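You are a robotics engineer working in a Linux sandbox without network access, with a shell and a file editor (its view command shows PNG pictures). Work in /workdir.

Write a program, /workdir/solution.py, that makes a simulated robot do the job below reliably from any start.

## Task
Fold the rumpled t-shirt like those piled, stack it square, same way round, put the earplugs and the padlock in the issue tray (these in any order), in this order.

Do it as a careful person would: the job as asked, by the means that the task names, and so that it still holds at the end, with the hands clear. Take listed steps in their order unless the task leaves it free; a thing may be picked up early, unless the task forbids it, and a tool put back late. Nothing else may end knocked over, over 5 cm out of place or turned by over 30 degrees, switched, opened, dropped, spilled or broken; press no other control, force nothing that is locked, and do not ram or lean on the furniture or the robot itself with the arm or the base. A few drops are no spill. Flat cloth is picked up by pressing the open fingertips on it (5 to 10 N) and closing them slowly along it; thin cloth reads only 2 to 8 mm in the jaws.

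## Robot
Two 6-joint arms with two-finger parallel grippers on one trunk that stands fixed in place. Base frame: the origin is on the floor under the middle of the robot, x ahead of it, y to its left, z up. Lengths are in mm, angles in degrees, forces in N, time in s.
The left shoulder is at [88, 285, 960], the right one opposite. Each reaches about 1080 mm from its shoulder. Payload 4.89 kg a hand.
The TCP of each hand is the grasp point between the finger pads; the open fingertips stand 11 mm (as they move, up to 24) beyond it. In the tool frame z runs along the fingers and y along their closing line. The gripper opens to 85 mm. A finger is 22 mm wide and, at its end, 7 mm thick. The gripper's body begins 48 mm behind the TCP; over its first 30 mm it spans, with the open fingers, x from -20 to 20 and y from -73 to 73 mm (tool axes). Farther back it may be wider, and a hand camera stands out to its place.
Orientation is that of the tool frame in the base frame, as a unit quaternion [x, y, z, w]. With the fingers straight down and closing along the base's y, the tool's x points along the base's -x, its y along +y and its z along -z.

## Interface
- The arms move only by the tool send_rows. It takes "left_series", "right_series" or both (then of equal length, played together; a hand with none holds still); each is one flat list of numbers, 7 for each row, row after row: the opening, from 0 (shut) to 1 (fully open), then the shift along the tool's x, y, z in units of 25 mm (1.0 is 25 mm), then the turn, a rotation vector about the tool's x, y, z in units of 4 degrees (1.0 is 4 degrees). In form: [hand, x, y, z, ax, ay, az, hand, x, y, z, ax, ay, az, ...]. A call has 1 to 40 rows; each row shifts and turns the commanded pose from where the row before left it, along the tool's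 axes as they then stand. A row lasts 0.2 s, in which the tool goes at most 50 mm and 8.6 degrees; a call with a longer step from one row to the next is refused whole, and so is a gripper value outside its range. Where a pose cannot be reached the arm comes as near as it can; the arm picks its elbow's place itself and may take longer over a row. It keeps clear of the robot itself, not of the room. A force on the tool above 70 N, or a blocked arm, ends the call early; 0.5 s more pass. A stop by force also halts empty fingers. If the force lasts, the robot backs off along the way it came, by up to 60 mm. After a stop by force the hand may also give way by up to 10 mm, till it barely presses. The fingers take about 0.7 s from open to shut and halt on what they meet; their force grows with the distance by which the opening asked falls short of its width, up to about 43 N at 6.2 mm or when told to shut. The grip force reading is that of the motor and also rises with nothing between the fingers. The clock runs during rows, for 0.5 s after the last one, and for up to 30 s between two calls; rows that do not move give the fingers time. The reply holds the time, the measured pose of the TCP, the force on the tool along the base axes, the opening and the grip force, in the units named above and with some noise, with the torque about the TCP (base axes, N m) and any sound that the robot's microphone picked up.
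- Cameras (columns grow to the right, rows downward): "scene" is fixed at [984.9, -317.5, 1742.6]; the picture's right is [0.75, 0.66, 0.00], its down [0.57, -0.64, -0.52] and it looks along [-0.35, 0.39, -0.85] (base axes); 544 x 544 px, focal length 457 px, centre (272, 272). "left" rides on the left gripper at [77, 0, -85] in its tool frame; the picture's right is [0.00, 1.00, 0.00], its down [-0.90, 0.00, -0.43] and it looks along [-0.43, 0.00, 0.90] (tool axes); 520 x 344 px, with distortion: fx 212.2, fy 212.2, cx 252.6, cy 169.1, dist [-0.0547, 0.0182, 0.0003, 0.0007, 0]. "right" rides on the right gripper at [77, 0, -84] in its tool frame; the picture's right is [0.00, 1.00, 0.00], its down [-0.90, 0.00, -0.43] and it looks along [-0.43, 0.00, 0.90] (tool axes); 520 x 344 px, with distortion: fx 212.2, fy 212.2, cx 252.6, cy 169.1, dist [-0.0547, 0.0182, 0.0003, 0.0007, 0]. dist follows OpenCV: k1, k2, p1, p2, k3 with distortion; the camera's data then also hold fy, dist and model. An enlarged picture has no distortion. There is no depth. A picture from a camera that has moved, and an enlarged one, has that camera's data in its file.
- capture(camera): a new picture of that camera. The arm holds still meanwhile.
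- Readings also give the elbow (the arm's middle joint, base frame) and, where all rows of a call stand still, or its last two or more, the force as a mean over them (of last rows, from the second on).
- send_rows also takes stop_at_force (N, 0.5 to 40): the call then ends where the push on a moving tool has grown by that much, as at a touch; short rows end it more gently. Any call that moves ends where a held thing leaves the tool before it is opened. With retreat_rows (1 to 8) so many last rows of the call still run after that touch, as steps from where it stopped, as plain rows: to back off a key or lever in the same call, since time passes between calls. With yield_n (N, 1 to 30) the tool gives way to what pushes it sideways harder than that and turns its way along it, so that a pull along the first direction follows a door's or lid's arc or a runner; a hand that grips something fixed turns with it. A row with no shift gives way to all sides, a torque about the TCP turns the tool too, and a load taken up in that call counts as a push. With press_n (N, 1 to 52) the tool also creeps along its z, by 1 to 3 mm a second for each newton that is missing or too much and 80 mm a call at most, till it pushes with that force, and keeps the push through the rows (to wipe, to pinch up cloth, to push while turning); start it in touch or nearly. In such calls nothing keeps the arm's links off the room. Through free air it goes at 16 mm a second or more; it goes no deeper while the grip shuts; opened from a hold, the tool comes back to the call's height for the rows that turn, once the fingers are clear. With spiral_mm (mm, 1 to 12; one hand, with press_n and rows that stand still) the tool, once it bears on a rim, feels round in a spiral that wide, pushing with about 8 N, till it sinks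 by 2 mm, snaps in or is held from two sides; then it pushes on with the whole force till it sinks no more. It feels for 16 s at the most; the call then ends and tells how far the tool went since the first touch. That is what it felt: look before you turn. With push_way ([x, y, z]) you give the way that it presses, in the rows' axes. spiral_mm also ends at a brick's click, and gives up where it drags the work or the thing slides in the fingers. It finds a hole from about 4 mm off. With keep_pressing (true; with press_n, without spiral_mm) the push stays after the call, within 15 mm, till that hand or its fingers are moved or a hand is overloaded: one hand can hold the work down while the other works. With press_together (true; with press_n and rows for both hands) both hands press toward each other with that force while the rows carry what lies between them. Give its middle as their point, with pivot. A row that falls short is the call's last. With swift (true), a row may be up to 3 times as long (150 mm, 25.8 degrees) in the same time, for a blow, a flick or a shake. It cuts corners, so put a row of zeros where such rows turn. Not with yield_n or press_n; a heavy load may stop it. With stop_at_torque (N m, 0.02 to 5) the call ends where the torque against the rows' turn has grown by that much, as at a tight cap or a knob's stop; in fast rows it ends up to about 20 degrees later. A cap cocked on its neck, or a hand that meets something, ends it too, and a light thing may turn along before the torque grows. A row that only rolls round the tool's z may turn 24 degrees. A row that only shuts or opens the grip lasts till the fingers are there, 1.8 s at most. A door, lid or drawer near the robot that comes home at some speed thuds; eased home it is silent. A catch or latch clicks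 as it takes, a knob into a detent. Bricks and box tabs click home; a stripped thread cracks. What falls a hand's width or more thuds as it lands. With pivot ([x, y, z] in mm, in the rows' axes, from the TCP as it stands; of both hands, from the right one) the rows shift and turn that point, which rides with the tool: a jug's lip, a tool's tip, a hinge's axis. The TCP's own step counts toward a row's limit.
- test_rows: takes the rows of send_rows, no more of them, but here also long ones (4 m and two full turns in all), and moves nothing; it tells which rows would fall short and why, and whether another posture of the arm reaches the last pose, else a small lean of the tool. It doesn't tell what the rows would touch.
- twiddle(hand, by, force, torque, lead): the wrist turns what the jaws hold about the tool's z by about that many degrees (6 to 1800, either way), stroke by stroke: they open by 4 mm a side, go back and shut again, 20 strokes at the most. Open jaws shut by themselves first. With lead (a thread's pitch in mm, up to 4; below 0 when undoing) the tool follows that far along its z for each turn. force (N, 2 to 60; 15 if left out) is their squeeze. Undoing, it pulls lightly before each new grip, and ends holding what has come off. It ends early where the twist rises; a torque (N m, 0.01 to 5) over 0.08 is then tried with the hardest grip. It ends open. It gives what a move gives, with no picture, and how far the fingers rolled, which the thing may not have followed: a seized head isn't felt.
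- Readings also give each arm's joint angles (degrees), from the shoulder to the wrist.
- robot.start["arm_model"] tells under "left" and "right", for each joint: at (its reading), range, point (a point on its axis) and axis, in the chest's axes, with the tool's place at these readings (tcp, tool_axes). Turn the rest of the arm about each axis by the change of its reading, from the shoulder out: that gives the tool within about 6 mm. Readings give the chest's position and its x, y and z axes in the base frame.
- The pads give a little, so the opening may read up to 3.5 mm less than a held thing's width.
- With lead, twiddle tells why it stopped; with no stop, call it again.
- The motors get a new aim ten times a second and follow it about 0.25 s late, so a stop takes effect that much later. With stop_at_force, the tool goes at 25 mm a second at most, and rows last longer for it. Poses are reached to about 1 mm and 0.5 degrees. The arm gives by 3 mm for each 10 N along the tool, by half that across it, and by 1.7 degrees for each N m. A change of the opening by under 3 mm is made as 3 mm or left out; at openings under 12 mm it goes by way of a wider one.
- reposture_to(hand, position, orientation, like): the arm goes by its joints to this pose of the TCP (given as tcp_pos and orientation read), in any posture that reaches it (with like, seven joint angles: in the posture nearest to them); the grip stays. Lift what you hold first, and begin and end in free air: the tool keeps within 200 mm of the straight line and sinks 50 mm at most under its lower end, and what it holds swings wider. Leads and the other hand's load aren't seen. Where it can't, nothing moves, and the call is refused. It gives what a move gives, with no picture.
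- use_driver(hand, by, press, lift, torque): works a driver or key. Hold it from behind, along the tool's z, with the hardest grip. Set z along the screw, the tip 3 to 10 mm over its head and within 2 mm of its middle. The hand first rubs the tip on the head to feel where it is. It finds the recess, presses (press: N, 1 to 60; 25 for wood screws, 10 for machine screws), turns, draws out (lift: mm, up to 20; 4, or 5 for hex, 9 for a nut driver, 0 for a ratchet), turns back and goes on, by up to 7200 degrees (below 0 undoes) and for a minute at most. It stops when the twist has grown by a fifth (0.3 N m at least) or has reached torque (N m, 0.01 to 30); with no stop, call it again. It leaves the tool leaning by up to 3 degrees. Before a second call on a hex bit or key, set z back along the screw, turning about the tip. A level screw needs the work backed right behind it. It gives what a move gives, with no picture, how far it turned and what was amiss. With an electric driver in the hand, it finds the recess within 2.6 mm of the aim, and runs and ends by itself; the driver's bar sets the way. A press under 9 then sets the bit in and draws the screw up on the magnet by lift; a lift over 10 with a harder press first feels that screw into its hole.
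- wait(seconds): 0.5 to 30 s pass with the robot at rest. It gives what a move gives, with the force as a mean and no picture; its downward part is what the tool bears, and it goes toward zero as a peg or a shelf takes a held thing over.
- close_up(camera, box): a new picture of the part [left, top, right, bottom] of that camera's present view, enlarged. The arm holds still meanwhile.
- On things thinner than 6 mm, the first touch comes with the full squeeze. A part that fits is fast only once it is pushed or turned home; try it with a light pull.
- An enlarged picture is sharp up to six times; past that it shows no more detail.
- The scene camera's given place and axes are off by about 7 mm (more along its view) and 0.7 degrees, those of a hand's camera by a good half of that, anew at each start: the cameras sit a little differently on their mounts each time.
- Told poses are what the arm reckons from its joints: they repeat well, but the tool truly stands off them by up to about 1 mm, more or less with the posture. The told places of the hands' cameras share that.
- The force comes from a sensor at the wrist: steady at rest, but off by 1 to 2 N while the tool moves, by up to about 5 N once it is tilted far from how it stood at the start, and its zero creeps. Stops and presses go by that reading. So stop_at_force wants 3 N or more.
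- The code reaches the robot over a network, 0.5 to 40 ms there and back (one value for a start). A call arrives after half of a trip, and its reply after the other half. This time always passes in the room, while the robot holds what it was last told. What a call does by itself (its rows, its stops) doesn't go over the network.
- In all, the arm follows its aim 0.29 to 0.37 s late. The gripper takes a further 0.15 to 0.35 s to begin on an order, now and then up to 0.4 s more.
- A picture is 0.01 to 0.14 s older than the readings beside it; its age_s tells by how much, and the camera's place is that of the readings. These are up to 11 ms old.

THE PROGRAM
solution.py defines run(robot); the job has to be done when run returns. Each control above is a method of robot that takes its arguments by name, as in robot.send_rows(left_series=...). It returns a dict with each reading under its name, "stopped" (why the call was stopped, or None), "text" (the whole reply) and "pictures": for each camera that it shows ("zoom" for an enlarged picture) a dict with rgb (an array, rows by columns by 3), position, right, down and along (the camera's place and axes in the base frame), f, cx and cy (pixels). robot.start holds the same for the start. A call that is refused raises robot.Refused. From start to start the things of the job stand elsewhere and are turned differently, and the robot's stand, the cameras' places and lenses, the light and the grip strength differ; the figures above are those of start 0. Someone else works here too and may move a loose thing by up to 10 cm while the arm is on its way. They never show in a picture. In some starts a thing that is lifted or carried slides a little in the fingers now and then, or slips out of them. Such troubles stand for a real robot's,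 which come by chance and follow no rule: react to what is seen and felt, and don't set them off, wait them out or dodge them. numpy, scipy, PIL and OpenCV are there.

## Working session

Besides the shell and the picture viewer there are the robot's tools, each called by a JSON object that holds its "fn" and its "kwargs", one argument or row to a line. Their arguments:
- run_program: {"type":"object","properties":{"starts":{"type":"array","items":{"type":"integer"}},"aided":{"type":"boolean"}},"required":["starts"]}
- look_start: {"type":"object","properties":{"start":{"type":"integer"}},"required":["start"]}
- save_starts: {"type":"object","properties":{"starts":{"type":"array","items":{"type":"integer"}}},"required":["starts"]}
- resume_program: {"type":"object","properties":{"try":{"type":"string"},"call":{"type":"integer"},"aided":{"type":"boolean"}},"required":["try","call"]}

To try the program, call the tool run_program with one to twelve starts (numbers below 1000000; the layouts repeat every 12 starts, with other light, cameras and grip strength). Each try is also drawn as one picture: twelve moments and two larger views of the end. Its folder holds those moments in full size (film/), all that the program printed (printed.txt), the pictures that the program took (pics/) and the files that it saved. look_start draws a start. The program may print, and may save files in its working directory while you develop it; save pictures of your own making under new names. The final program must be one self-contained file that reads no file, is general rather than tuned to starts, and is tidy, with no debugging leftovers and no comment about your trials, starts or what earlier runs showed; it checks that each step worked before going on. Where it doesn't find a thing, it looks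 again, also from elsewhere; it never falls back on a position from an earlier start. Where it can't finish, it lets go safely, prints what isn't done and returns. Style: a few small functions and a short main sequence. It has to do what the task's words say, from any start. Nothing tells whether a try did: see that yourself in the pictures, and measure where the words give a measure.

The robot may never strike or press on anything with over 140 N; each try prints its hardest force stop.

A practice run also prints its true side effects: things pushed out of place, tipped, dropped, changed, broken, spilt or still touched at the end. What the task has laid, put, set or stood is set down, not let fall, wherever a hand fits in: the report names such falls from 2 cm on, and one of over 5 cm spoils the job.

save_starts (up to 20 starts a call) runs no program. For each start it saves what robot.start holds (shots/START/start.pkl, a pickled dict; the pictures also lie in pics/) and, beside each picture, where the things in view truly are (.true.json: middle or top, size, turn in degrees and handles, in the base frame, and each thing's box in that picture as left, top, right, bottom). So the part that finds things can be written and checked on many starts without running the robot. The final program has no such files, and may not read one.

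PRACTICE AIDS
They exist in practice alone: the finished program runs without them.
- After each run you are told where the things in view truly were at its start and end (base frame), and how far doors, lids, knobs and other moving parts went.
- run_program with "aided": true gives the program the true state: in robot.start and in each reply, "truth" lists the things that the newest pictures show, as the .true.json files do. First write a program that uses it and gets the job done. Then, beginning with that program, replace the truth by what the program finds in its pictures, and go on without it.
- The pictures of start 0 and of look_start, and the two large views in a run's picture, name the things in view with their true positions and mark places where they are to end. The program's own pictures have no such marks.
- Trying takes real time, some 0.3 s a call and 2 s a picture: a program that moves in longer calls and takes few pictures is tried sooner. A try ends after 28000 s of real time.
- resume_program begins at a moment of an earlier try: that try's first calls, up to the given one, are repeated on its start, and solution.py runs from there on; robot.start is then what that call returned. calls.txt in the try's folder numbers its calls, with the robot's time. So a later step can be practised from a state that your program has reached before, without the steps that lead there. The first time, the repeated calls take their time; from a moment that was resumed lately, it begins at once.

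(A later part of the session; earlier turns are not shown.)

```bash
cd /workdir; cat src/c_move.py src/d_things.py src/z_dev.py; cat /tmp/rigid_main.py; cat /tmp/probe.py
```

```text
# ---------------------------------------------------------------- moving

class Pose(NamedTuple):
    """What is left out stays as it is."""
    point: np.ndarray = None
    turn: Rot = None
    opening: float = None


def between(a, b, share):
    turn = a.turn * Rot.from_rotvec((a.turn.inv() * b.turn).as_rotvec() * share)
    return Pose(a.point + (b.point - a.point) * share, turn, a.opening + (b.opening - a.opening) * share)


def resampled(paths, step):
    """The hands' paths cut into rows of at most step mm, in time with each other."""
    rows = {hand: path[:1] for hand, path in paths.items()}
    for leg in zip(*(zip(path, path[1:]) for path in paths.values())):
        count = max(max(size(b.point - a.point) / step, np.degrees((a.turn.inv() * b.turn).magnitude()) / 8.4, 1) for a, b in leg)
        count = int(np.ceil(count - 1e-6))
        for hand, (a, b) in zip(paths, leg):
            rows[hand] += [between(a, b, i / count) for i in range(1, count + 1)]
    return rows


def smoothed(path, span):
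    path = path[:1] * (span - 1) + path + path[-1:] * (span - 1)
    windows = (zip(*path[i:i + span]) for i in range(len(path) - span + 1))
    return [Pose(np.mean(points, 0), Rot.concatenate(turns).mean(), openings[-1]) for points, turns, openings in windows]


class Arms:
    """Moves the hands through poses in the base frame."""

    def __init__(self, robot):
        self.robot, self.reply = robot, robot.start
        self.pose = {hand: Pose(opening=min(1.0, self.width(hand) / 85)) for hand in HANDS}
        self.wanted = {}  # each hand's turn before it was leaned for reach
        self.sync(HANDS)

    def width(self, hand):
        return self.reply[hand + "_gripper_width"]

    def at(self, hand):
        return self.pose[hand].point

    def sync(self, hands):
        for hand in hands:
            self.wanted[hand] = Rot.from_quat(self.reply[hand + "_orientation"])
            self.pose[hand] = Pose(vec(self.reply[hand + "_tcp_pos"]), self.wanted[hand], self.pose[hand].opening)

    def play(self, paths, **options):
        """Sends the poses as rows; tells whether a touch that was asked for ended them."""
        for first in range(0, max(map(len, paths.values())), 40):
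            series = {}
            for hand, path in paths.items():
                rows = []
                for pose in path[first:first + 40]:
                    back = self.pose[hand].turn.inv()
                    rows += [pose.opening, *back.apply(pose.point - self.at(hand)) / 25, *(back * pose.turn).as_rotvec(degrees=True) / 4]
                    self.pose[hand] = pose
                series[hand + "_series"] = [float(number) for number in rows]
            self.reply = self.robot.send_rows(**series, **options)
            note_reply(self.reply, options)  #dev
            stopped = self.reply["stopped"]
            short = max(size(self.at(hand) - self.reply[hand + "_tcp_pos"]) for hand in paths) > 18
            if stopped or short or "press_n" in options:
                self.sync(paths)
            if stopped and "stop_at_force" in options:
                return True
            if stopped or (short and "press_n" not in options):
                raise Failed(stopped or "a pose is out of reach")
        return False

    def go(self, step=48, smooth=1, **options):
        """Takes left= and right=, a pose or a list of them; step is the mm to a row."""
        paths = {}
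        for hand in [hand for hand in HANDS if hand in options]:
            goals = options.pop(hand)
            path = [self.pose[hand]._replace(turn=self.wanted[hand])]
            for goal in goals if isinstance(goals, list) else [goals]:
                path.append(Pose(*(old if new is None else new for old, new in zip(path[-1], goal))))
            paths[hand], self.wanted[hand] = path, path[-1].turn
        for hand, path in resampled(paths, step).items():
            rows = smoothed(path, smooth)[1:]
            paths[hand] = [self.pose[hand]] + [row._replace(turn=leaned(hand, row.point, row.turn)) for row in rows]
        return self.play({hand: path[1:] for hand, path in resampled(paths, 49).items()}, **options)

    def shift(self, step=48, **options):
        """Like go, but left= and right= are shifts from where the hands are."""
        return self.go(step, **{key: Pose(self.at(key) + value) if key in HANDS else value for key, value in options.items()})

    def lower(self, hand, z, force=4):
        """Lowers the hand to z; tells whether it touched something on the way."""
        return self.go(5, stop_at_force=force, **{hand: Pose(vec(self.at(hand)[:2], z))})

    def release(self, hands=HANDS, opening=0.4, rise=70):
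        self.go(**{hand: Pose(opening=opening) for hand in hands})
        self.shift(25, **{hand: vec(0, 0, rise) for hand in hands})

    def capture(self, hand):
        reply = self.robot.capture(camera=hand)
        note_reply(reply)  #dev
        return reply["pictures"][hand]

    def look(self, left=330, right=-330):
        """Pictures of the table from above, taken at these y."""
        places = {"left": left, "right": right}
        self.go(**{hand: [Pose(vec(self.at(hand)[:2], max(self.at(hand)[2], TABLE + 150))),
                          Pose(vec(690, y, TABLE + 515), aim(0, 5), 1)] for hand, y in places.items()})
        self.sync(HANDS)
        return [self.capture(hand) for hand in HANDS]

    def search(self, find, what, left=330, right=-330):
        """Looks, from other places too, until find gives something."""
        for aside in (0, 120, -120):
            found = find(self.look(left + aside, right + aside))
            if found is not None:
                return found
        raise Failed(f"{what} cannot be seen")

    def pinch(self, spots, opening=0.5, slide=(0, 0), above=45):
        """Presses the open fingertips on the cloth and shuts them; spots gives each hand a place and a turn."""
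        self.go(**{hand: [Pose(vec(place, TABLE + 130), turn, opening), Pose(vec(place, TABLE + above))] for hand, (place, turn) in spots.items()})
        for hand in spots:
            self.lower(hand, TABLE + 8)
        note(self, "touch")  #dev
        shares = [(1 / 3, opening), (2 / 3, opening), (1, opening)] * bool(np.any(slide)) + [(1, 0)]
        self.play({hand: [Pose(self.at(hand) + share * vec(slide, 0), self.pose[hand].turn, wide) for share, wide in shares]
                   for hand in spots}, press_n=7)
        note(self, "shut")  #dev
        self.check_hold(spots)

    def check_hold(self, hands=HANDS, least=1.0):
        for hand in hands:
            if self.width(hand) < least:
                raise Failed(f"the {hand} hand holds nothing")

    def stretch(self, extra):
        """Pulls the cloth between the hands taut; returns its length."""
        out = self.at("left") - self.at("right")
        out /= size(out)
        self.shift(5, left=60 * out, right=-60 * out, stop_at_force=4)
        self.shift(left=extra / 2 * out, right=-extra / 2 * out)
        note(self, "taut")  #dev
        self.check_hold()
        return size(self.at("left") - self.at("right"))


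# ---------------------------------------------------------------- the rigid things

ITEMS = {"earplugs": "yellow", "padlock": "red"}
PILE_HEIGHT = 39
SIDE_GRIP = 125  # from the pile's middle toward its lower end


def tried(times, arms, step, *arguments):
    """Does the step again where it fails, letting go in between."""
    for left in reversed(range(times)):
        try:
            return step(*arguments)
        except Failed as trouble:
            note(arms, f"FAILED {step.__name__}: {trouble}")  #dev
            let_go(arms)
            if not left:
                raise


def let_go(arms):
    """Sets down what the hands hold, opens them and lifts them clear."""
    holding = [hand for hand in HANDS if arms.pose[hand].opening < 0.05 and arms.width(hand) > 1]
    if holding:
        arms.go(25, **{hand: Pose(vec(arms.at(hand)[:2], min(arms.at(hand)[2], TABLE + 100))) for hand in holding})
        for hand in holding:
            arms.lower(hand, TABLE + 30)
    arms.go(**{hand: Pose(opening=max(arms.pose[hand].opening, arms.width(hand) / 85 + 0.2, 0.4)) if arms.width(hand) < 68 else Pose() for hand in HANDS})
    arms.go(25, **{hand: Pose(vec(arms.at(hand)[:2], max(arms.at(hand)[2], TABLE + 150))) for hand in HANDS})


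class Bench:
    """The table, where the pile and the tray belong, and where the work is done."""

    def __init__(self, arms):
        self.arms = arms
        self.pile = self.pile_home = arms.search(find_pile, "the pile")
        self.front, self.end = find_table(arms.look(), self.pile)
        self.tray_home = self.tray()
        self.collar = float(np.clip(self.end + 955, 415, 455))  # y of the collar while the shirt is folded
        self.top = (X > self.front - 10) & (X < 1300) & (Y > self.end - 30) & (Y < self.end + TABLE_LENGTH + 30)

    def tray(self):
        return self.arms.search(find_tray, "the tray")

    def item(self, name):
        return self.arms.search(lambda pictures: find_item(pictures, ITEMS[name], self.top), "the " + name)

    def see_pile(self, region=True):
        y = min(self.pile.centre[1], -60)
        self.pile = self.arms.search(lambda pictures: find_pile(pictures, self.pile, region & self.top), "the pile", 380, y)
        note(self.arms, f"pile {self.pile}")  #dev
        return self.pile

    def shirt(self, z=TABLE + 4, left=380, right=-160):
        """The mask of the cloth on the table that is not the pile."""
        along, across = np.moveaxis(abs(self.pile.local(GRID)), 2, 0)
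        free = self.top & (X > self.front + 4) & ((along > self.pile.length / 2 + 20) | (across > self.pile.width / 2 + 14))
        return self.arms.search(lambda pictures: next(iter(blobs(coloured(mosaic(pictures, z), "orange") & free, 30000)), None),
                                "the shirt", left, right)


def slide_tray(bench, goal):
    """Takes the tray by its left wall and slides it to the goal."""
    arms = bench.arms
    for _ in range(3):
        tray = bench.tray()
        note(arms, f"tray {tray} goal {goal}")  #dev
        if size(tray.centre - goal.centre) < 18 and abs(tray.yaw - goal.yaw) < 8:
            return tray
        wall = tray.width / 2 - 6
        arms.go(left=[Pose(vec(tray.at(0, wall), TABLE + 150), aim(tray.yaw), 0.45), Pose(vec(tray.at(0, wall), TABLE + 68))])
        if not arms.lower("left", TABLE + 37):
            arms.go(left=Pose(opening=0))
            note(arms, "tray gripped")  #dev
            arms.go(28, 3, left=Pose(vec(goal.at(0, wall), TABLE + 38), aim(goal.yaw)))
        arms.release(["left"], 0.35)
    raise Failed("the tray does not go to its place")


def move_item(bench, name, goal, yaw, floor=TABLE):
    """Carries the item low over the table and sets it down with its length along yaw."""
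    arms, item = bench.arms, bench.item(name)
    for height in (190, 130, 130, 130):
        turn = 60 + wrap(item.yaw - 60)
        arms.go(right=Pose(vec(item.centre, TABLE + height), aim(turn), 0.75))
        seen = find_item([arms.capture("right")], ITEMS[name], bench.top)
        note(arms, f"{name} {item} seen {seen}")  #dev
        settled = seen is not None and height < 190 and size(seen.centre - item.centre) < 8 and abs(wrap(seen.yaw - item.yaw)) < 15
        item = seen or bench.item(name)
        if settled:
            break
    turn += wrap(item.yaw - turn)
    arms.go(right=[Pose(vec(item.centre, TABLE + 100), aim(turn), 0.75), Pose(vec(item.centre, TABLE + 50))])
    if arms.lower("right", TABLE + 27, 6):
        raise Failed(f"the fingers met something at the {name}")
    arms.go(right=Pose(opening=0))
    note(arms, "gripped")  #dev
    arms.check_hold(["right"], 15)
    arms.go(36, 2, right=[Pose(vec(item.centre, TABLE + 72)), Pose(vec(goal, TABLE + 72), aim(yaw))])
    arms.check_hold(["right"], 15)
    arms.lower("right", floor + 26)
    note(arms, "set down")  #dev
    arms.release(["right"], arms.width("right") / 85 + 0.18)


def park_items(bench):
    """Sets the items by the front edge at the right, clear of the shirt and of the pile's ways."""
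    names = sorted(ITEMS, key=lambda name: bench.item(name).centre[1])
    for name, y in zip(names, (bench.collar - 925, bench.collar - 830)):
        place = bench.item(name).centre
        if place[0] > bench.front + 62 or place[1] > y + 12:
            tried(3, bench.arms, move_item, bench, name, vec(bench.front + 40, y), 90)


def drag_pile(bench, goal):
    """Presses on the pile and drags it, without turning it, until its middle is at the goal."""
    arms = bench.arms
    for _ in range(3):
        pile = bench.see_pile()
        shift = goal - pile.centre
        if size(shift) < 18:
            return
        spot = pile.at(min(-30, 930 - pile.centre[0]))
        arms.go(right=[Pose(vec(spot, TABLE + 150), aim(), 1), Pose(vec(spot, TABLE + PILE_HEIGHT + 30))])
        if arms.lower("right", TABLE + PILE_HEIGHT - 5):
            start, count = arms.pose["right"], int(size(shift) / 16) + 1
            arms.play({"right": [start._replace(point=start.point + vec(shift, 0) * max(i, 0) / count) for i in range(-2, count + 1)]}, press_n=10)
            note(arms, "dragged")  #dev
            bench.pile = pile._replace(centre=goal)
    raise Failed("the pile does not follow")


def turn_pile(bench, goal):
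    """Holds the pile between the hands by its long sides and slides it to the goal, a Box."""
    arms, pile = bench.arms, bench.pile
    sides = {"left": (1, 15), "right": (-1, 0)}
    places = {hand: pile.at(-SIDE_GRIP, side * (pile.width / 2 + 27)) for hand, (side, _) in sides.items()}
    arms.go(**{hand: [Pose(vec(places[hand], TABLE + 160), aim(pile.yaw - 90, tilt), 0.6), Pose(vec(places[hand], TABLE + 85))]
               for hand, (_, tilt) in sides.items()})
    if arms.go(5, stop_at_force=5, **{hand: Pose(vec(places[hand], TABLE + 28)) for hand in HANDS}):
        raise Failed("the fingers met something beside the pile")
    arms.play({hand: [arms.pose[hand]] * 8 for hand in HANDS}, press_n=6, press_together=True)
    note(arms, "squeezed")  #dev
    middle = (arms.at("left") + arms.at("right"))[:2] / 2
    half = size(arms.at("left") - arms.at("right")) / 2
    if half < pile.width / 2 - 15 or half > pile.width / 2 + 22:
        raise Failed("the pile is not between the hands")
    start = pile._replace(centre=middle + SIDE_GRIP * way(pile.yaw))
    paths = {hand: [] for hand in HANDS}
    for share in (1 - np.cos(np.linspace(0, np.pi, 37)[1:])) / 2:
        now = start._replace(centre=start.centre + share * (goal.centre - start.centre), yaw=start.yaw + share * (goal.yaw - start.yaw))
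        for hand, (side, tilt) in sides.items():
            point = vec(now.at(-SIDE_GRIP, side * half), TABLE + 28)
            paths[hand].append(Pose(point, leaned(hand, point, aim(now.yaw - 90, tilt)), 0.6))
    arms.play(paths, press_n=6, press_together=True)
    note(arms, "turned")  #dev
    bench.pile = pile._replace(centre=goal.centre, yaw=goal.yaw)
    out = vec(12 * way(goal.yaw + 90), 0)
    arms.shift(left=out, right=-out)
    arms.shift(25, left=vec(0, 0, 100), right=vec(0, 0, 100))


def push_pile(bench, goal):
    """Pushes the pile by the middle of its sides, first across and then along, until its middle is at the goal."""
    arms = bench.arms
    for _ in range(5):
        pile = bench.see_pile()
        along, across = pile.local(goal)
        if abs(across) < 16 and -30 < along < 16:
            return
        sideways = abs(across) >= 16
        toward = pile.yaw + (90 * np.sign(across) if sideways else 0)
        depth, distance = (pile.width, abs(across)) if sideways else (pile.length, along)
        start = pile.centre - (depth / 2 + 30) * way(toward)
        arms.go(right=[Pose(vec(start, TABLE + 160), aim(toward, 6), 0.85), Pose(vec(start, TABLE + 75))])
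        if not arms.lower("right", TABLE + 23, 5):
            arms.shift(14, right=vec((distance + 22) * way(toward), 0))
            note(arms, "pushed")  #dev
            arms.shift(right=vec(-15 * way(toward), 0))
            bench.pile = pile._replace(centre=pile.centre + distance * way(toward))
    raise Failed("the pile does not go back to its place")


def fill_tray(bench):
    """Brings the tray within the right hand's reach, sets both items in it and takes it back."""
    arms = bench.arms
    near = vec(bench.front + 120, max(10, bench.pile.corners()[:, 1].max() + 105))
    try:
        slide_tray(bench, bench.tray_home._replace(centre=near, yaw=0))
        for name, along in zip(ITEMS, (45, -45)):
            for _ in range(4):
                tray = bench.tray()
                if (abs(tray.local(bench.item(name).centre)) < (tray.length / 2 - 15, tray.width / 2 - 15)).all():
                    break
                tried(3, arms, move_item, bench, name, tray.at(along), tray.yaw + 90, TABLE + 4)
            else:
                raise Failed(f"the {name} did not stay in the tray")
    finally:
        slide_tray(bench, bench.tray_home)


import time, traceback
T0=time.time(); THINGS={}; CALLS=[0]
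np.set_printoptions(precision=0,suppress=True,linewidth=200)
def log(*a):
    with open('log.txt','a') as f: print(*a,file=f)
def note_reply(rep,options={}):
    CALLS[0]+=1
    for t in rep.get('truth') or []:
        if 'centre' not in t: continue
        n=t['name']; THINGS['shirt' if 'rumpled' in n or 'own_corners' in t else ('pile' if t['centre'][2]>760 else 'pile0') if 'folded' in n else 'tray' if 'tray' in n else n]=t
    if rep.get('stopped') and 'as was asked' not in rep['stopped']: log('  stopped:',rep['stopped'][:160])
    extra=[l[:220] for l in rep.get('text','').split('\n') if l and not l.startswith(('left_','right_','chest','time','stopped','stops so far','truth')) and 'joints allow' not in l]
    if options is not None and extra and 'pictures' in rep and not rep['pictures'] and len(extra)<6: log('  text:',extra)
def note(arms,tag):
    L=arms.reply; i=lambda v:np.round(v).astype(int).tolist()
    import re
    tag=re.sub(r'(\d\.\d)\d+',r'\1',tag.replace('array','').replace('np.float64','').replace('Box',''))
    log(f"#{CALLS[0]} t={L['time']} w={time.time()-T0:.0f} {tag}",*([] if '(' in tag else [f"| {h[0]} {i(L[h+'_tcp_pos'])} F{i(L[h+'_contact_force'])} w{L[h+'_gripper_width']} g{L[h+'_gripper_force']}" for h in HANDS]))
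def truth(tag,*names):
    i=lambda v:np.round(v).astype(int).tolist()
    for n in names or ('shirt',):
        t=THINGS.get(n)
        if t is None: continue
        if n=='shirt': log('   ',tag,'own',i(t['own_corners']),'neck',i(t['neck']),'open',t['lies_open'],'top',t['top_z'])
        else: log('   ',tag,n,i(t['centre']),t['yaw'])
def snap(arms,camera='scene',box=None):
    note_reply(arms.robot.close_up(camera=camera,box=[float(b) for b in box]) if box else arms.robot.capture(camera=camera),None)
CENT={0:(859,139),1:(867,0),2:(821,0),3:(771,103),4:(777,-17),5:(726,194),6:(846,115),7:(792,136),8:(728,80),9:(886,98),10:(855,205),11:(774,-9)}
LAYOUT=[0]
def variant(*options,by=1): return options[(LAYOUT[0]//by)%len(options)]
_run=run
def run(robot):
    note_reply(robot.start,None)
    if 'shirt' in THINGS: LAYOUT[0]=min(CENT,key=lambda k:np.hypot(*(np.array(CENT[k])-THINGS['shirt']['centre'][:2])))
    log('layout',LAYOUT[0])
    try: _run(robot)
    except Exception: log(traceback.format_exc()); print('error')
    truth('end',*THINGS)
def run(robot):
    arms=Arms(robot); bench=Bench(arms); note(arms,f"bench ({bench.front} {bench.end} {bench.collar}) {bench.pile}")
    park_items(bench); truth('parked','earplugs','padlock')
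    slide_tray(bench,bench.tray_home._replace(centre=vec(bench.tray_home.centre[0],bench.collar+125),yaw=0)); truth('aside','tray')
    m=bench.shirt(); pts=GRID[m]; tip=pts[np.argmin(pts[:,1])]
    arms.pinch({'left':(tip+[0,110],aim(0))},.6,above=70)
    arms.go(left=[Pose(vec(tip+[0,200],1000)),Pose(vec(1000,420,1000)),Pose(vec(1040,330,860))]); arms.release(['left'])
    lane=min(bench.pile_home.centre[0],bench.front+290)
    drag_pile(bench,vec(lane,bench.collar-620)); truth('staged','pile','pile0')
    turn_pile(bench,bench.pile._replace(centre=vec(bench.front+165,bench.collar-590),yaw=90)); bench.see_pile(); truth('turned','pile','pile0')
    turn_pile(bench,bench.pile_home._replace(centre=vec(lane,max(bench.pile_home.centre[1],-300)))); bench.see_pile(); truth('back','pile','pile0')
    push_pile(bench,bench.pile_home.centre); truth('home','pile','pile0')
    fill_tray(bench); note(arms,'done')
import re
def run(robot):
    arms=Arms(robot); arms.look()
    def test(L,R):
        series={}
        for h,path in (('left',L),('right',R)):
            cur=arms.pose[h]; rows=[]
            for p,t in path:
                t=leaned(h,p,t); b=cur.turn.inv(); rows+=[.6,*b.apply(p-cur.point)/25,*(b*t).as_rotvec(degrees=True)/4]; cur=Pose(p,t)
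            series[h+'_series']=[float(v) for v in rows]
        t=robot.test_rows(**series)['text']
        if 'every row is in reach' in t: return 'ok'
        m=re.findall(r'row (\d+): ([a-z ]+)[^)]*?short by ([\d.]+)',t)
        return ','.join(f"{a}{'X' if 'other' in w else 'r'}{float(d):.0f}" for a,w,d in m[:2]) or t[:150]
    for xe in (570,620,675):
        for y in (-300,-240):
            for tilt in (15,25,35):
                out=[]
                for zl,zr in ((768,768),(825,825),(825,900),(900,900)):
                    l,r=vec(xe,y,zl),vec(xe+330,y,zr)
                    out.append(test([(l+[0,300,0],aim(0,tilt)),(l,aim(0,tilt))],[(r,aim(0)),(r,aim(0))]))
                log('squeeze',xe,y,tilt,out)
        for y in (-340,50,200):
            for tilt in (22,32):
                out=[]
                for z in (815,850,890,950):
                    l,r=vec(xe+50,y,z),vec(xe+275,y,z)
                    out.append(test([(l+[0,300,0],aim(-20,tilt)),(l,aim(-20,tilt))],[(r,aim(20)),(r,aim(20))]))
                log('pair',xe,y,tilt,out)
```

```bash
cd /workdir; cat dev/e5.py
```

```text
def pair(L,R): return dict(left=L,right=R)
def taut(b,u,extra=8):
    b.go(left=(b.p['left']+60*u,),right=(b.p['right']-60*u,),step=5,stop_at_force=4)
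    b.go(left=(b.p['left']+extra/2*u,),right=(b.p['right']-extra/2*u,)); b.show('taut')
    return np.linalg.norm(b.p['left']-b.p['right'])
def main(b):
    k=which(b); xe=EDGE[k]; te=TRAY[k]
    dragy=[0,60,120][k%3]; lift2=[150,190,230][(k//3+k)%3]; lift3=[170,300][k%2]; inset=[12,28][(k//2)%2]; mode='S' if k in (0,5,6,7,8,10) else 'H'
    log('layout',k,'dragy',dragy,'lift2',lift2,'lift3',lift3,'inset',inset,mode)
    b.look(330,-330); park(b,k)
    if 'pile' not in b.things: b.look(330,-330)
    t=b.things['pile']; c=np.array(t['centre'][:2]); away=min(1040,xe+430)+186-c[0]
    q=c+[-146,0]; drag(b,q,[away,0]); pile=c+[away-5,0]
    def shirt(im): return blob(orange(im)&(GX>xe+4)&~((GX>pile[0]-215)&(abs(GY-pile[1])<190)))
    T,ang=rigid(OWN8,b.things['shirt']['own_corners']); g=T([805,275])
    b.go(right=(V(620,-150,1100),aim(),1))
    if not b.pinch({'left':(g,aim(ang+90))},.55,above=60): return
    b.go(left=[(b.p['left']+[10,0,120],),(V(g+[50,50],1000),)],step=35); b.cap('scene')
    H=b.own()[0]+Rz(ang).apply([20,-14,0])[:2]; yaw=heading('right',H)
    b.go(right=(V(H+[20,-20],900),aim(yaw))); b.cap('right'); b.state('lifted')
    if not b.pinch({'right':(H,leaned('right',V(H,765),aim(yaw),yaw))},.45): return
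    b.go(right=(b.p['right']+[0,0,100],),step=35)
    yl=te-90+dragy/2
    b.go(left=(V(850,yl,1335),aim(0,45)),right=(V(850,yl-510,1335),aim(0,45)),step=40,smooth=6)
    D=taut(b,V(0,1,0)); b.cap('scene'); b.state('hang')
    seam=min(1000,xe+380); X=1065
    while not (reaches('left',V(X,yl,1240)) and reaches('right',V(X,yl-D,1240))): X-=5
    x1=seam-380; over=470-(seam-xe); log('X',X,'seam',seam)
    pts=[(X-50,0,1325,60),(X,0,1245,60),(seam-60,-dragy,1160,50),(max(x1,xe-50),-dragy,840+max(0,xe-50-x1),30),(xe-50,-dragy,max(700,790-over),25)]
    b.go(left=[(V(x,yl+y,z),aim(0,t)) for x,y,z,t in pts],right=[(V(x,yl+y-D,z),aim(0,t)) for x,y,z,t in pts],step=32,smooth=5); b.show('laid')
    b.release(up=140); m=shirt(b.look(te-150,te-560)); b.cap('scene'); b.state('spread')
    # far tuck
    y0,y1=GY[m].min(),GY[m].max()
    p,u=far_line(m,y0+60,y1-270); n=np.array([u[1],-u[0]]); B,A=ends(m,p-107*n,u); A,B=A-24*u,B+24*u; a=angle(u)
    log('seam',p,a,'A',A,'B',B)
    if not b.pinch({'left':(A,aim(a)),'right':(B,aim(a))}): return
    D=np.linalg.norm(A-B)-25; yl=te-75
    b.go(left=[(b.p['left']+[0,0,60],),(V(xe-70,yl,1200),aim(90))],right=[(b.p['right']+[0,0,60],),(V(xe-70,yl-D,1200),aim(90))],step=35,smooth=6)
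    D=taut(b,V(0,1,0),4); b.cap('scene'); b.state('hang2')
    X=xe+35+280-17
    pts=[(xe-70,1000),(xe+30,850),(X-40,830),(X,772)]
    b.go(left=[(V(x,yl,z),) for x,z in pts],right=[(V(x,yl-D,z),) for x,z in pts],step=30,smooth=3); b.show('laid2')
    b.release(); m=shirt(b.look(te-150,te-560)); b.zoom('left'); b.state('fold1')
    # near tuck
    p,u=far_line(m,yl-D+40,yl-40); n=np.array([u[1],-u[0]]); log('far fold',p,angle(u))
    a2=p+u*((yl-p[1])/u[1])-280*n; b2=p+u*((yl-D-p[1])/u[1])-266*n; u=unit(a2-b2); a=angle(u)
    B,A=ends(m,a2,u); A,B=A-24*u,B+24*u; log('A',A,'B',B)
    if not b.pinch({'left':(A,aim(a)),'right':(B,aim(a))},slide=18*n): return
    pts=[(50,55),(lift2+12,lift2+8),(40,45),(14,8)]
    b.go(left=[(V(A+d*n+4*u,764+z),) for d,z in pts[:2]],right=[(V(B+d*n-4*u,764+z),) for d,z in pts[:2]],step=25,smooth=3); b.show('up'); b.cap('scene')
    b.go(left=[(V(A+d*n+4*u,764+z),) for d,z in pts[2:]],right=[(V(B+d*n-4*u,764+z),) for d,z in pts[2:]],step=25,smooth=3); b.show('tucked')
    b.release(); m=shirt(b.look(te-150,te-560,747)); b.zoom('left'); b.zoom('right'); b.state('fold2')
    # half tuck
    yh=GY[m].max()-365; A,B=ends(m,V(xe+170,yh),V(1,0)); log('half',A,B); A,B=A+[22,0],B-[22,0]
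    def corner(h,p):
        if h=='left': return leaned(h,V(p,765),aim(-20,22),-20)
        return leaned(h,V(p,765),aim(20),20)
    if not b.pinch({'left':(A,corner('left',A)),'right':(B,corner('right',B))},slide=[0,18],above=55): return
    d=lift3
    while not reaches('right',V(B[0]+20,B[1]+d,764+max(lift3,340-d))): d-=10
    hh=max(lift3,340-d); log('d',d,'h',hh)
    pts=[(50,55),(d,hh),(40,50),(14,14)]
    b.go(left=[(V(A+[-3,d],764+z),) for d,z in pts[:2]],right=[(V(B+[3,d],764+z),) for d,z in pts[:2]],step=25,smooth=3); b.show('up'); b.cap('scene')
    b.go(left=[(V(A+[-3,d],764+z),) for d,z in pts[2:]],right=[(V(B+[3,d],764+z),) for d,z in pts[2:]],step=25,smooth=3); b.show('tucked')
    b.release(); m=shirt(b.look(yh+250,yh-160,750)); b.zoom('left'); b.cap('scene'); b.state('packet')
    xs=GX[m]; yf=np.median([GY[i,m[i]].min() for i in range(m.shape[0]) if m[i].sum()>100])
    A,B=ends(m,V(xe+170,yf+30),V(1,0)); log('fold edge',yf,'top',GY[m].max(),A,B,'x range',xs.min(),xs.max())
    A,B=V(A[0]+22,yf+inset),V(B[0]-22,yf+inset); D=B[0]-A[0]+6; c=(A+B)/2
    if mode=='S':
        tgt=V(xe+190,yf-20-160)
        dy=tgt[1]-pile[1]; q=pile+[-146,0]
        drag(b,q,[tgt[0]+60-pile[0],0]); pile=V(tgt[0]+65,pile[1])
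        drag(b,pile+[-40,0],tgt-pile); b.look(yh+250,yh-160); log('pile',b.things['pile']['centre'],b.things['pile']['yaw'])
    if not b.pinch({'left':(A,corner('left',A)),'right':(B,corner('right',B))},above=65): return
    def hold(c,z,t,tl=22):
        d=D/2*way(t)
        return (V(c-d,z),aim(t-20,tl,-20)),(V(c+d,z),aim(t+20))
    if mode=='H':
        c2=V(xe+230,yh-100); e=way(45)
        w=[hold(c+[0,40],840,0),hold(c,1000,-15),hold(c2+e*190,1170,-45,30)]
        b.go(left=[p[0] for p in w],right=[p[1] for p in w],step=28,smooth=6); b.show('hang3'); b.cap('scene'); b.state()
        w=[hold(c2+e*190,1135,-45,30),hold(c2+e*120,1085,-45,30),hold(c2-e*140,810,-45,25),hold(c2-e*170,778,-45,22)]
        b.go(left=[p[0] for p in w],right=[p[1] for p in w],step=25,smooth=3); b.show('laid3')
        b.release(); b.look(c2[1]+400,c2[1]-20,750); b.zoom('right'); b.cap('scene'); b.state('done')
    else:
        w=[hold(c+[0,-10],850,0),hold(c+[0,-270],850,0),hold(c+[0,-310],815,0)]
        b.go(left=[p[0] for p in w],right=[p[1] for p in w],step=18,smooth=3); b.show('slid')
        b.release(); b.look(yh+250,yh-160,785); b.zoom('right'); b.cap('scene'); b.state('done'); log('pile',b.things['pile']['centre'],b.things['pile0']['centre'])
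        drag(b,tgt,[80,-30],top=800); b.look(yh+250,yh-160,785); b.zoom('right'); b.state('pressed'); log('pile',b.things['pile']['centre'],b.things['pile0']['centre'])
```

View /workdir/start0/pics/000_scene.png

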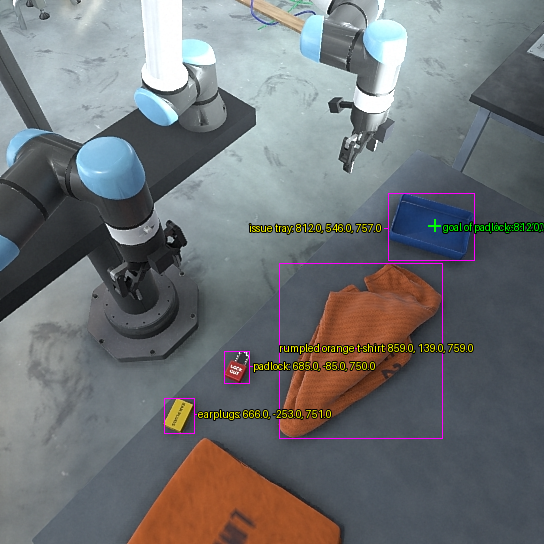

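```bash
cd /workdir; cat dev/mos.py dev/stage.py dev/dry.py dev/p1.py; ls runs/010_start24 runs/010_start24/pics; cat runs/010_start24/log.txt | cut -c1-260
```

```text
import sys,glob,os,re; sys.path.insert(0,'/workdir/dev')
from vis import *
# usage: mos.py run k cols scale : mosaic of k-th left/right picture pair (left picture followed directly by right)
run=sys.argv[1]; idx=[int(i) for i in sys.argv[2].split(',')]; cols=int(sys.argv[3]); s=float(sys.argv[4])
only=[int(i) for i in sys.argv[5].split(',')] if len(sys.argv)>5 else None
a=(520,1200,-760,620,s)
ims=[]
for d in sorted(glob.glob(f'/workdir/runs/{run}_*'),key=lambda p:int(re.findall(r'\d+',p)[-1])):
    if only and int(re.findall(r'\d+',d)[-1]) not in only: continue
    fs=sorted(glob.glob(d+'/pics/*.png'))
    prs=[(f,g) for f,g in zip(fs,fs[1:]) if f.endswith('left.png') and g.endswith('right.png') and not os.path.basename(f).startswith('000')]
    for i in idx:
        if i>=len(prs) or -i>len(prs): ims.append(np.zeros((10,10,3),np.uint8)); continue
        L,R=load(prs[i][0]),load(prs[i][1])
        A,B=ortho(L,742,*a),ortho(R,742,*a)
        c=int((a[3]-(L['position'][1]+R['position'][1])/2)/s)
        A[:,c:]=B[:,c:]
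        im=grid(A,*a); cv2.putText(im,os.path.basename(d)[4:]+' '+os.path.basename(prs[i][0])[:3],(30,26),0,.6,(255,255,255),2); ims.append(im)
sheet(ims,cols,'/workdir/pics/t.png',1)
import sys,glob,os,re; sys.path.insert(0,'/workdir/dev')
from vis import *
# usage: stage.py run cam index [cols] [scale] [ortho] : index-th picture of that camera in each start of the run
run,cam,idx=sys.argv[1],sys.argv[2],[int(i) for i in sys.argv[3].split(',')]
cols=int(sys.argv[4]) if len(sys.argv)>4 else 4; sc=float(sys.argv[5]) if len(sys.argv)>5 else 1
ims=[]
for d in sorted(glob.glob(f'/workdir/runs/{run}_*'),key=lambda p:int(re.findall(r'\d+',p)[-1])):
    fs=sorted(glob.glob(d+f'/pics/*_{cam}.png'))
    for i in idx:
        if i>=len(fs) or -i>len(fs): im=np.zeros((10,10,3),np.uint8)
        else:
            p=load(fs[i]); im=p['rgb'].copy()
            if len(sys.argv)>6: a=(500,1250,-700,600,2.6); im=grid(ortho(p,742,*a),*a)
            cv2.putText(im,os.path.basename(d)[4:]+' '+os.path.basename(fs[i])[:3],(30,26),0,.6,(255,255,255),2)
        ims.append(im)
sheet(ims,cols,'/workdir/pics/t.png',sc)
import sys,os; sys.path.insert(0,'/workdir/dev'); os.chdir('/tmp')
from fake import Fake
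from vis import load
src=open('/workdir/solution.py').read()
def setup(k=7,s=19,idx=('002','003')):
    if os.path.exists('log.txt'): os.remove('log.txt')
    G={}; exec(src,G)
    state={'idx':idx}
    r=Fake(k,lambda c:load(f"/workdir/runs/009_start{s}/pics/{state['idx'][c=='right']}_{'right' if c=='right' else 'left'}.png"))
    return G,r,state
def attempt(f,*a):
    import traceback
    try: return f(*a)
    except Exception as e: print(f.__name__,'->',repr(e) if type(e).__name__=='Failed' else traceback.format_exc())
import sys,glob,os,re,json; sys.path.insert(0,'/workdir/dev')
from vis import load,sheet
exec(open('/workdir/src/a_geo.py').read()+open('/workdir/src/b_see.py').read())
np.set_printoptions(precision=0,suppress=True,linewidth=200)
def truth(k):
    out={}
    for f in glob.glob(f'/workdir/shots/{k}/pics/*.true.json'):
        t=json.load(open(f)); t=t if isinstance(t,list) else t['things']
        for x in t:
            if 'centre' in x:
                n=x['name']; out['shirt' if 'rumpled' in n else ('pile' if x['centre'][2]>760 else 'pile0') if 'folded' in n else 'tray' if 'tray' in n else n]=x
    return out
def first(s): return [load(f'/workdir/runs/009_start{s}/pics/{n}.png') for n in ('002_left','003_right')]
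def shown(v): return np.ascontiguousarray(np.clip(v,0,255).astype(np.uint8)[::-1,::-1])
runs/010_start24:
calls.txt
film
film.png
log.txt
pics
printed.txt
solution.py

runs/010_start24/pics:
000_left.json
000_left.png
000_right.json
000_right.png
000_scene.json
000_scene.png
002_left.json
002_left.png
003_right.json
003_right.png
005_left.json
005_left.png
006_right.json
006_right.png
009_left.json
009_left.png
010_right.json
010_right.png
layout 0
Traceback (most recent call last):
  File "solution.py", line 619, in run
    try: _run(robot)
         ~~~~^^^^^^^
  File "solution.py", line 572, in run
    arms=Arms(robot); bench=Bench(arms); note(arms,f"bench ({bench.front} {bench.end} {bench.collar}) {bench.pile}")
                                         ~~~~^^^^^^^^^^^^^^^^^^^^^^^^^^^^^^^^^^^^^^^^^^^^^^^^^^^^^^^^^^^^^^^^^^^^^^^
  File "solution.py", line 601, in note
    log(f"#{CALLS[0]} t={L['time']} w={time.time()-T0:.0f} {tag}",*([] if '(' in tag else [f"| {h[0]} {i(L[h+'_tcp_pos'])} F{i(L[h+'_contact_force'])} w{L[h+'_gripper_width']} g{L[h+'_gripper_force']}" for h in HANDS]))
                         ~^^^^^^^^
KeyError: 'time'

    end own [[758, 264, 743], [861, 79, 755], [821, 199, 741], [827, 369, 741]] neck [894, 227, 742] open 0.26 top 804.0
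    end earplugs [666, -253, 751] -71.0
    end padlock [685, -85, 750] 17.0
```

```bash
cd /workdir; cat runs/009_start18/log.txt | cut -c1-230; python3 dev/mos.py 009 1,2,3,4,5,6 3 2.4 18
```

```text
layout 6 dragy 0 lift2 230 lift3 170 inset 28 S
#16 dragged t=30.9 wall=62 | l [690, 330, 1255] F [0, 0, 0] w 85.3 g 0.2 | r [1080, -398, 793] F [-1, -1, 2] w 85.3 g 0.8
#20 touch t=40.8 wall=128 | l [935, 303, 765] F [0, 0, 2] w 47.3 g 0.0 | r [619, -150, 1096] F [0, 0, -1] w 85.3 g 0.1
#21 shut t=43.6 wall=224 | l [935, 303, 767] F [-2, -1, 7] w 4.3 g 42.7 | r [619, -150, 1096] F [0, 0, 0] w 85.3 g 0.1
    lifted own [[729, 256, 742], [867, 98, 757], [809, 203, 741], [1002, 416, 893]] neck [935, 340, 787] open 0.26 top 1002.0
#27 touch t=51.7 wall=403 | l [985, 355, 996] F [0, 0, 0] w 4.1 g 42.4 | r [749, 242, 767] F [0, -1, 1] w 38.9 g 0.2
#28 shut t=57.3 wall=503 | l [985, 355, 997] F [0, 0, 0] w 4.1 g 42.6 | r [750, 242, 768] F [-1, -1, 6] w 2.3 g 17.4
#32 taut t=66.2 wall=739 | l [851, 289, 1333] F [-1, -8, 0] w 4.3 g 42.8 | r [850, -260, 1330] F [0, 8, -2] w 2.3 g 42.7
    hang own [[864, -255, 1304], [869, -239, 847], [865, 253, 790], [883, 304, 1240]] neck [913, 327, 1130] open 0.09 top 1352.0
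X 1065 seam 1000
#34 laid t=74.5 wall=1077 | l [576, 277, 701] F [0, -8, 1] w 4.3 g 42.2 | r [576, -282, 700] F [0, 8, 0] w 2.0 g 42.7
    spread own [[608, -255, 597], [946, -252, 757], [1031, 270, 748], [624, 227, 469]] neck [708, 294, 742] open 0.63 top 768.0
seam [961. -78.] 90.22001550791241 A [852. 345.] B [ 854. -232.]
  short: {'left': array([852., 345., 785.]), 'right': array([ 854., -232.,  785.])} ['time: 85.4', "left joints allow a turn about the tool's z of: [260.0, -90.0]", "right joints allow a turn about the tool's z of: [260.0, -80.0]"
#43 touch t=87.5 wall=1337 | l [854, 356, 796] F [0, 0, 2] w 42.9 g 0.2 | r [858, -237, 791] F [0, 0, 0] w 42.9 g 0.0
#44 shut t=89.1 wall=1371 | l [854, 355, 798] F [-1, 0, 6] w 0.0 g 33.4 | r [858, -237, 787] F [0, -1, 0] w 0.0 g 31.9
#44 end t=89.1 wall=1371 | l [854, 355, 798] F [-1, 0, 6] w 0.0 g 33.4 | r [858, -237, 787] F [0, -1, 0] w 0.0 g 31.9
```

View /workdir/pics/t.png

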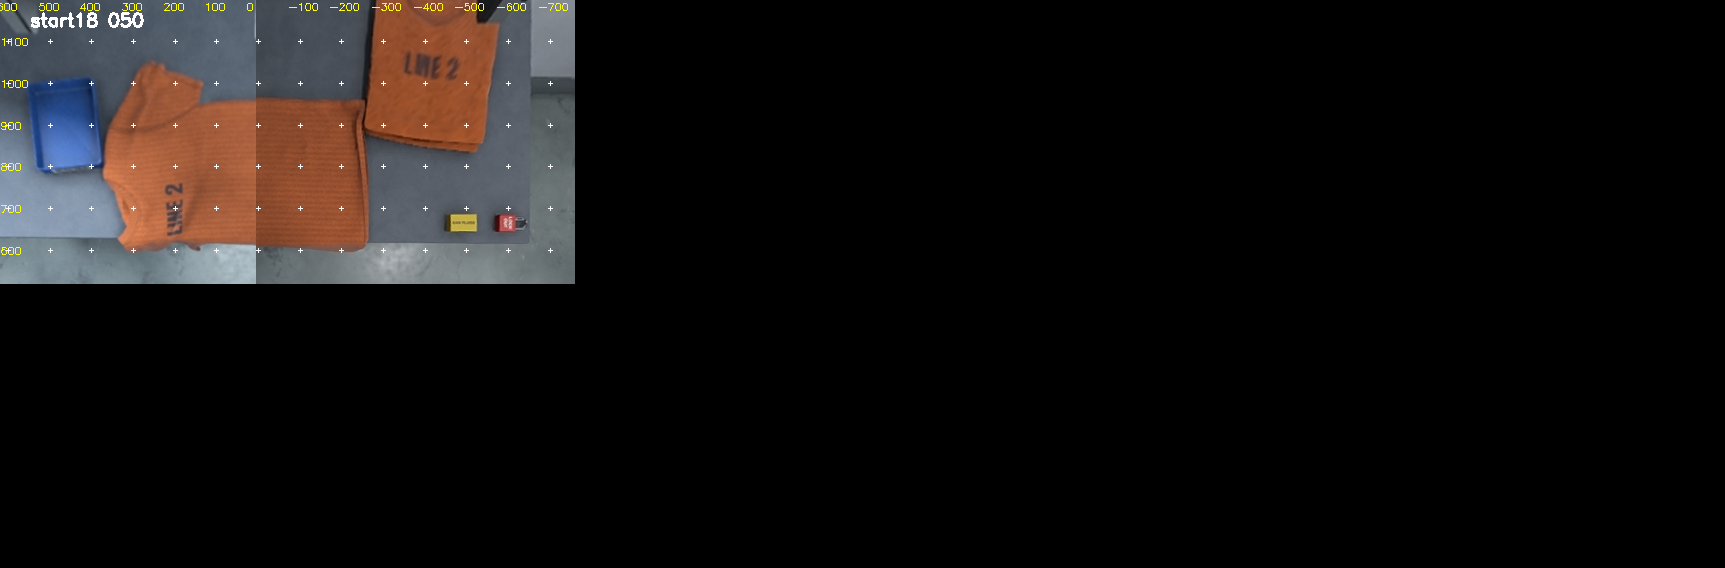

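```bash
cd /workdir; for s in 12 13 14 15 16 17 19 20 21 22 23; do echo $s $(head -1 runs/009_start$s/log.txt) $(grep -c . runs/009_start$s/log.txt) $(tail -2 runs/009_start$s/log.txt | head -1| cut -c1-120); done; python3 dev/mos.py 009 1,2,3,4,5,6 6 4.2 12,14,15,19,20,21
```

```text
12 layout 0 dragy 0 lift2 150 lift3 170 inset 12 S 42 #98 shut t=194.6 wall=2773 | l [698, 43, 774] F [0, 3, 6] w 0.0 g 21.6 | r [915, 47, 776] F [-3, 2, 6] w 4.4 g 26.6
13 layout 1 dragy 60 lift2 190 lift3 300 inset 12 H 16 #44 shut t=98.5 wall=1500 | l [923, 167, 767] F [-2, 1, 7] w 4.1 g 7.9 | r [896, -658, 800] F [0, 0, 7] w 0.0 g 21.0
14 layout 2 dragy 120 lift2 230 lift3 170 inset 28 H 16 #44 shut t=93.4 wall=1480 | l [901, 164, 768] F [-1, -1, 7] w 3.2 g 38.2 | r [898, -598, 800] F [-4, 1, 7] w 0.0 g 27.4
15 layout 3 dragy 0 lift2 190 lift3 300 inset 28 H 17 #44 shut t=92.8 wall=1462 | l [807, 318, 767] F [-1, 0, 7] w 4.2 g 7.3 | r [841, -518, 800] F [-1, 1, 8] w 0.0 g 11.1
16 layout 4 dragy 60 lift2 230 lift3 170 inset 12 H 16 #44 shut t=94.7 wall=1535 | l [858, 169, 767] F [0, 0, 8] w 3.7 g 22.5 | r [858, -654, 800] F [-3, 0, 8] w 0.0 g 13.5
17 layout 5 dragy 120 lift2 150 lift3 300 inset 12 S 16 #44 shut t=98.9 wall=1789 | l [863, 370, 766] F [2, 1, 7] w 5.5 g 3.4 | r [865, -410, 800] F [3, 0, 6] w 0.0 g 13.4
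19 layout 7 dragy 60 lift2 150 lift3 300 inset 28 S 47 pile [608.0, -180.0, 768.0] [525.0, -183.0, 602.0]
20 layout 8 dragy 120 lift2 190 lift3 170 inset 12 S 16 #45 shut t=94.2 wall=1504 | l [863, 260, 766] F [-1, 1, 7] w 3.2 g 25.6 | r [862, -517, 800] F [0, 1, 7] w 0.0 g 15.8
21 layout 9 dragy 0 lift2 150 lift3 300 inset 12 H 16 #44 shut t=94.1 wall=1455 | l [902, 334, 767] F [0, 0, 8] w 5.2 g 3.7 | r [902, -528, 800] F [0, 0, 6] w 0.0 g 23.2
22 layout 10 dragy 60 lift2 190 lift3 170 inset 28 S 41 #98 shut t=205.9 wall=2899 | l [752, 33, 776] F [0, 3, 5] w 0.0 g 24.3 | r [822, 36, 779] F [0, -4, 7] w 1.9 g 34.8
23 layout 11 dragy 120 lift2 230 lift3 300 inset 28 H 16 #44 shut t=99.2 wall=1643 | l [864, 172, 767] F [-2, -1, 7] w 6.5 g 2.6 | r [865, -684, 800] F [0, -1, 7] w 0.0 g 14.0
```

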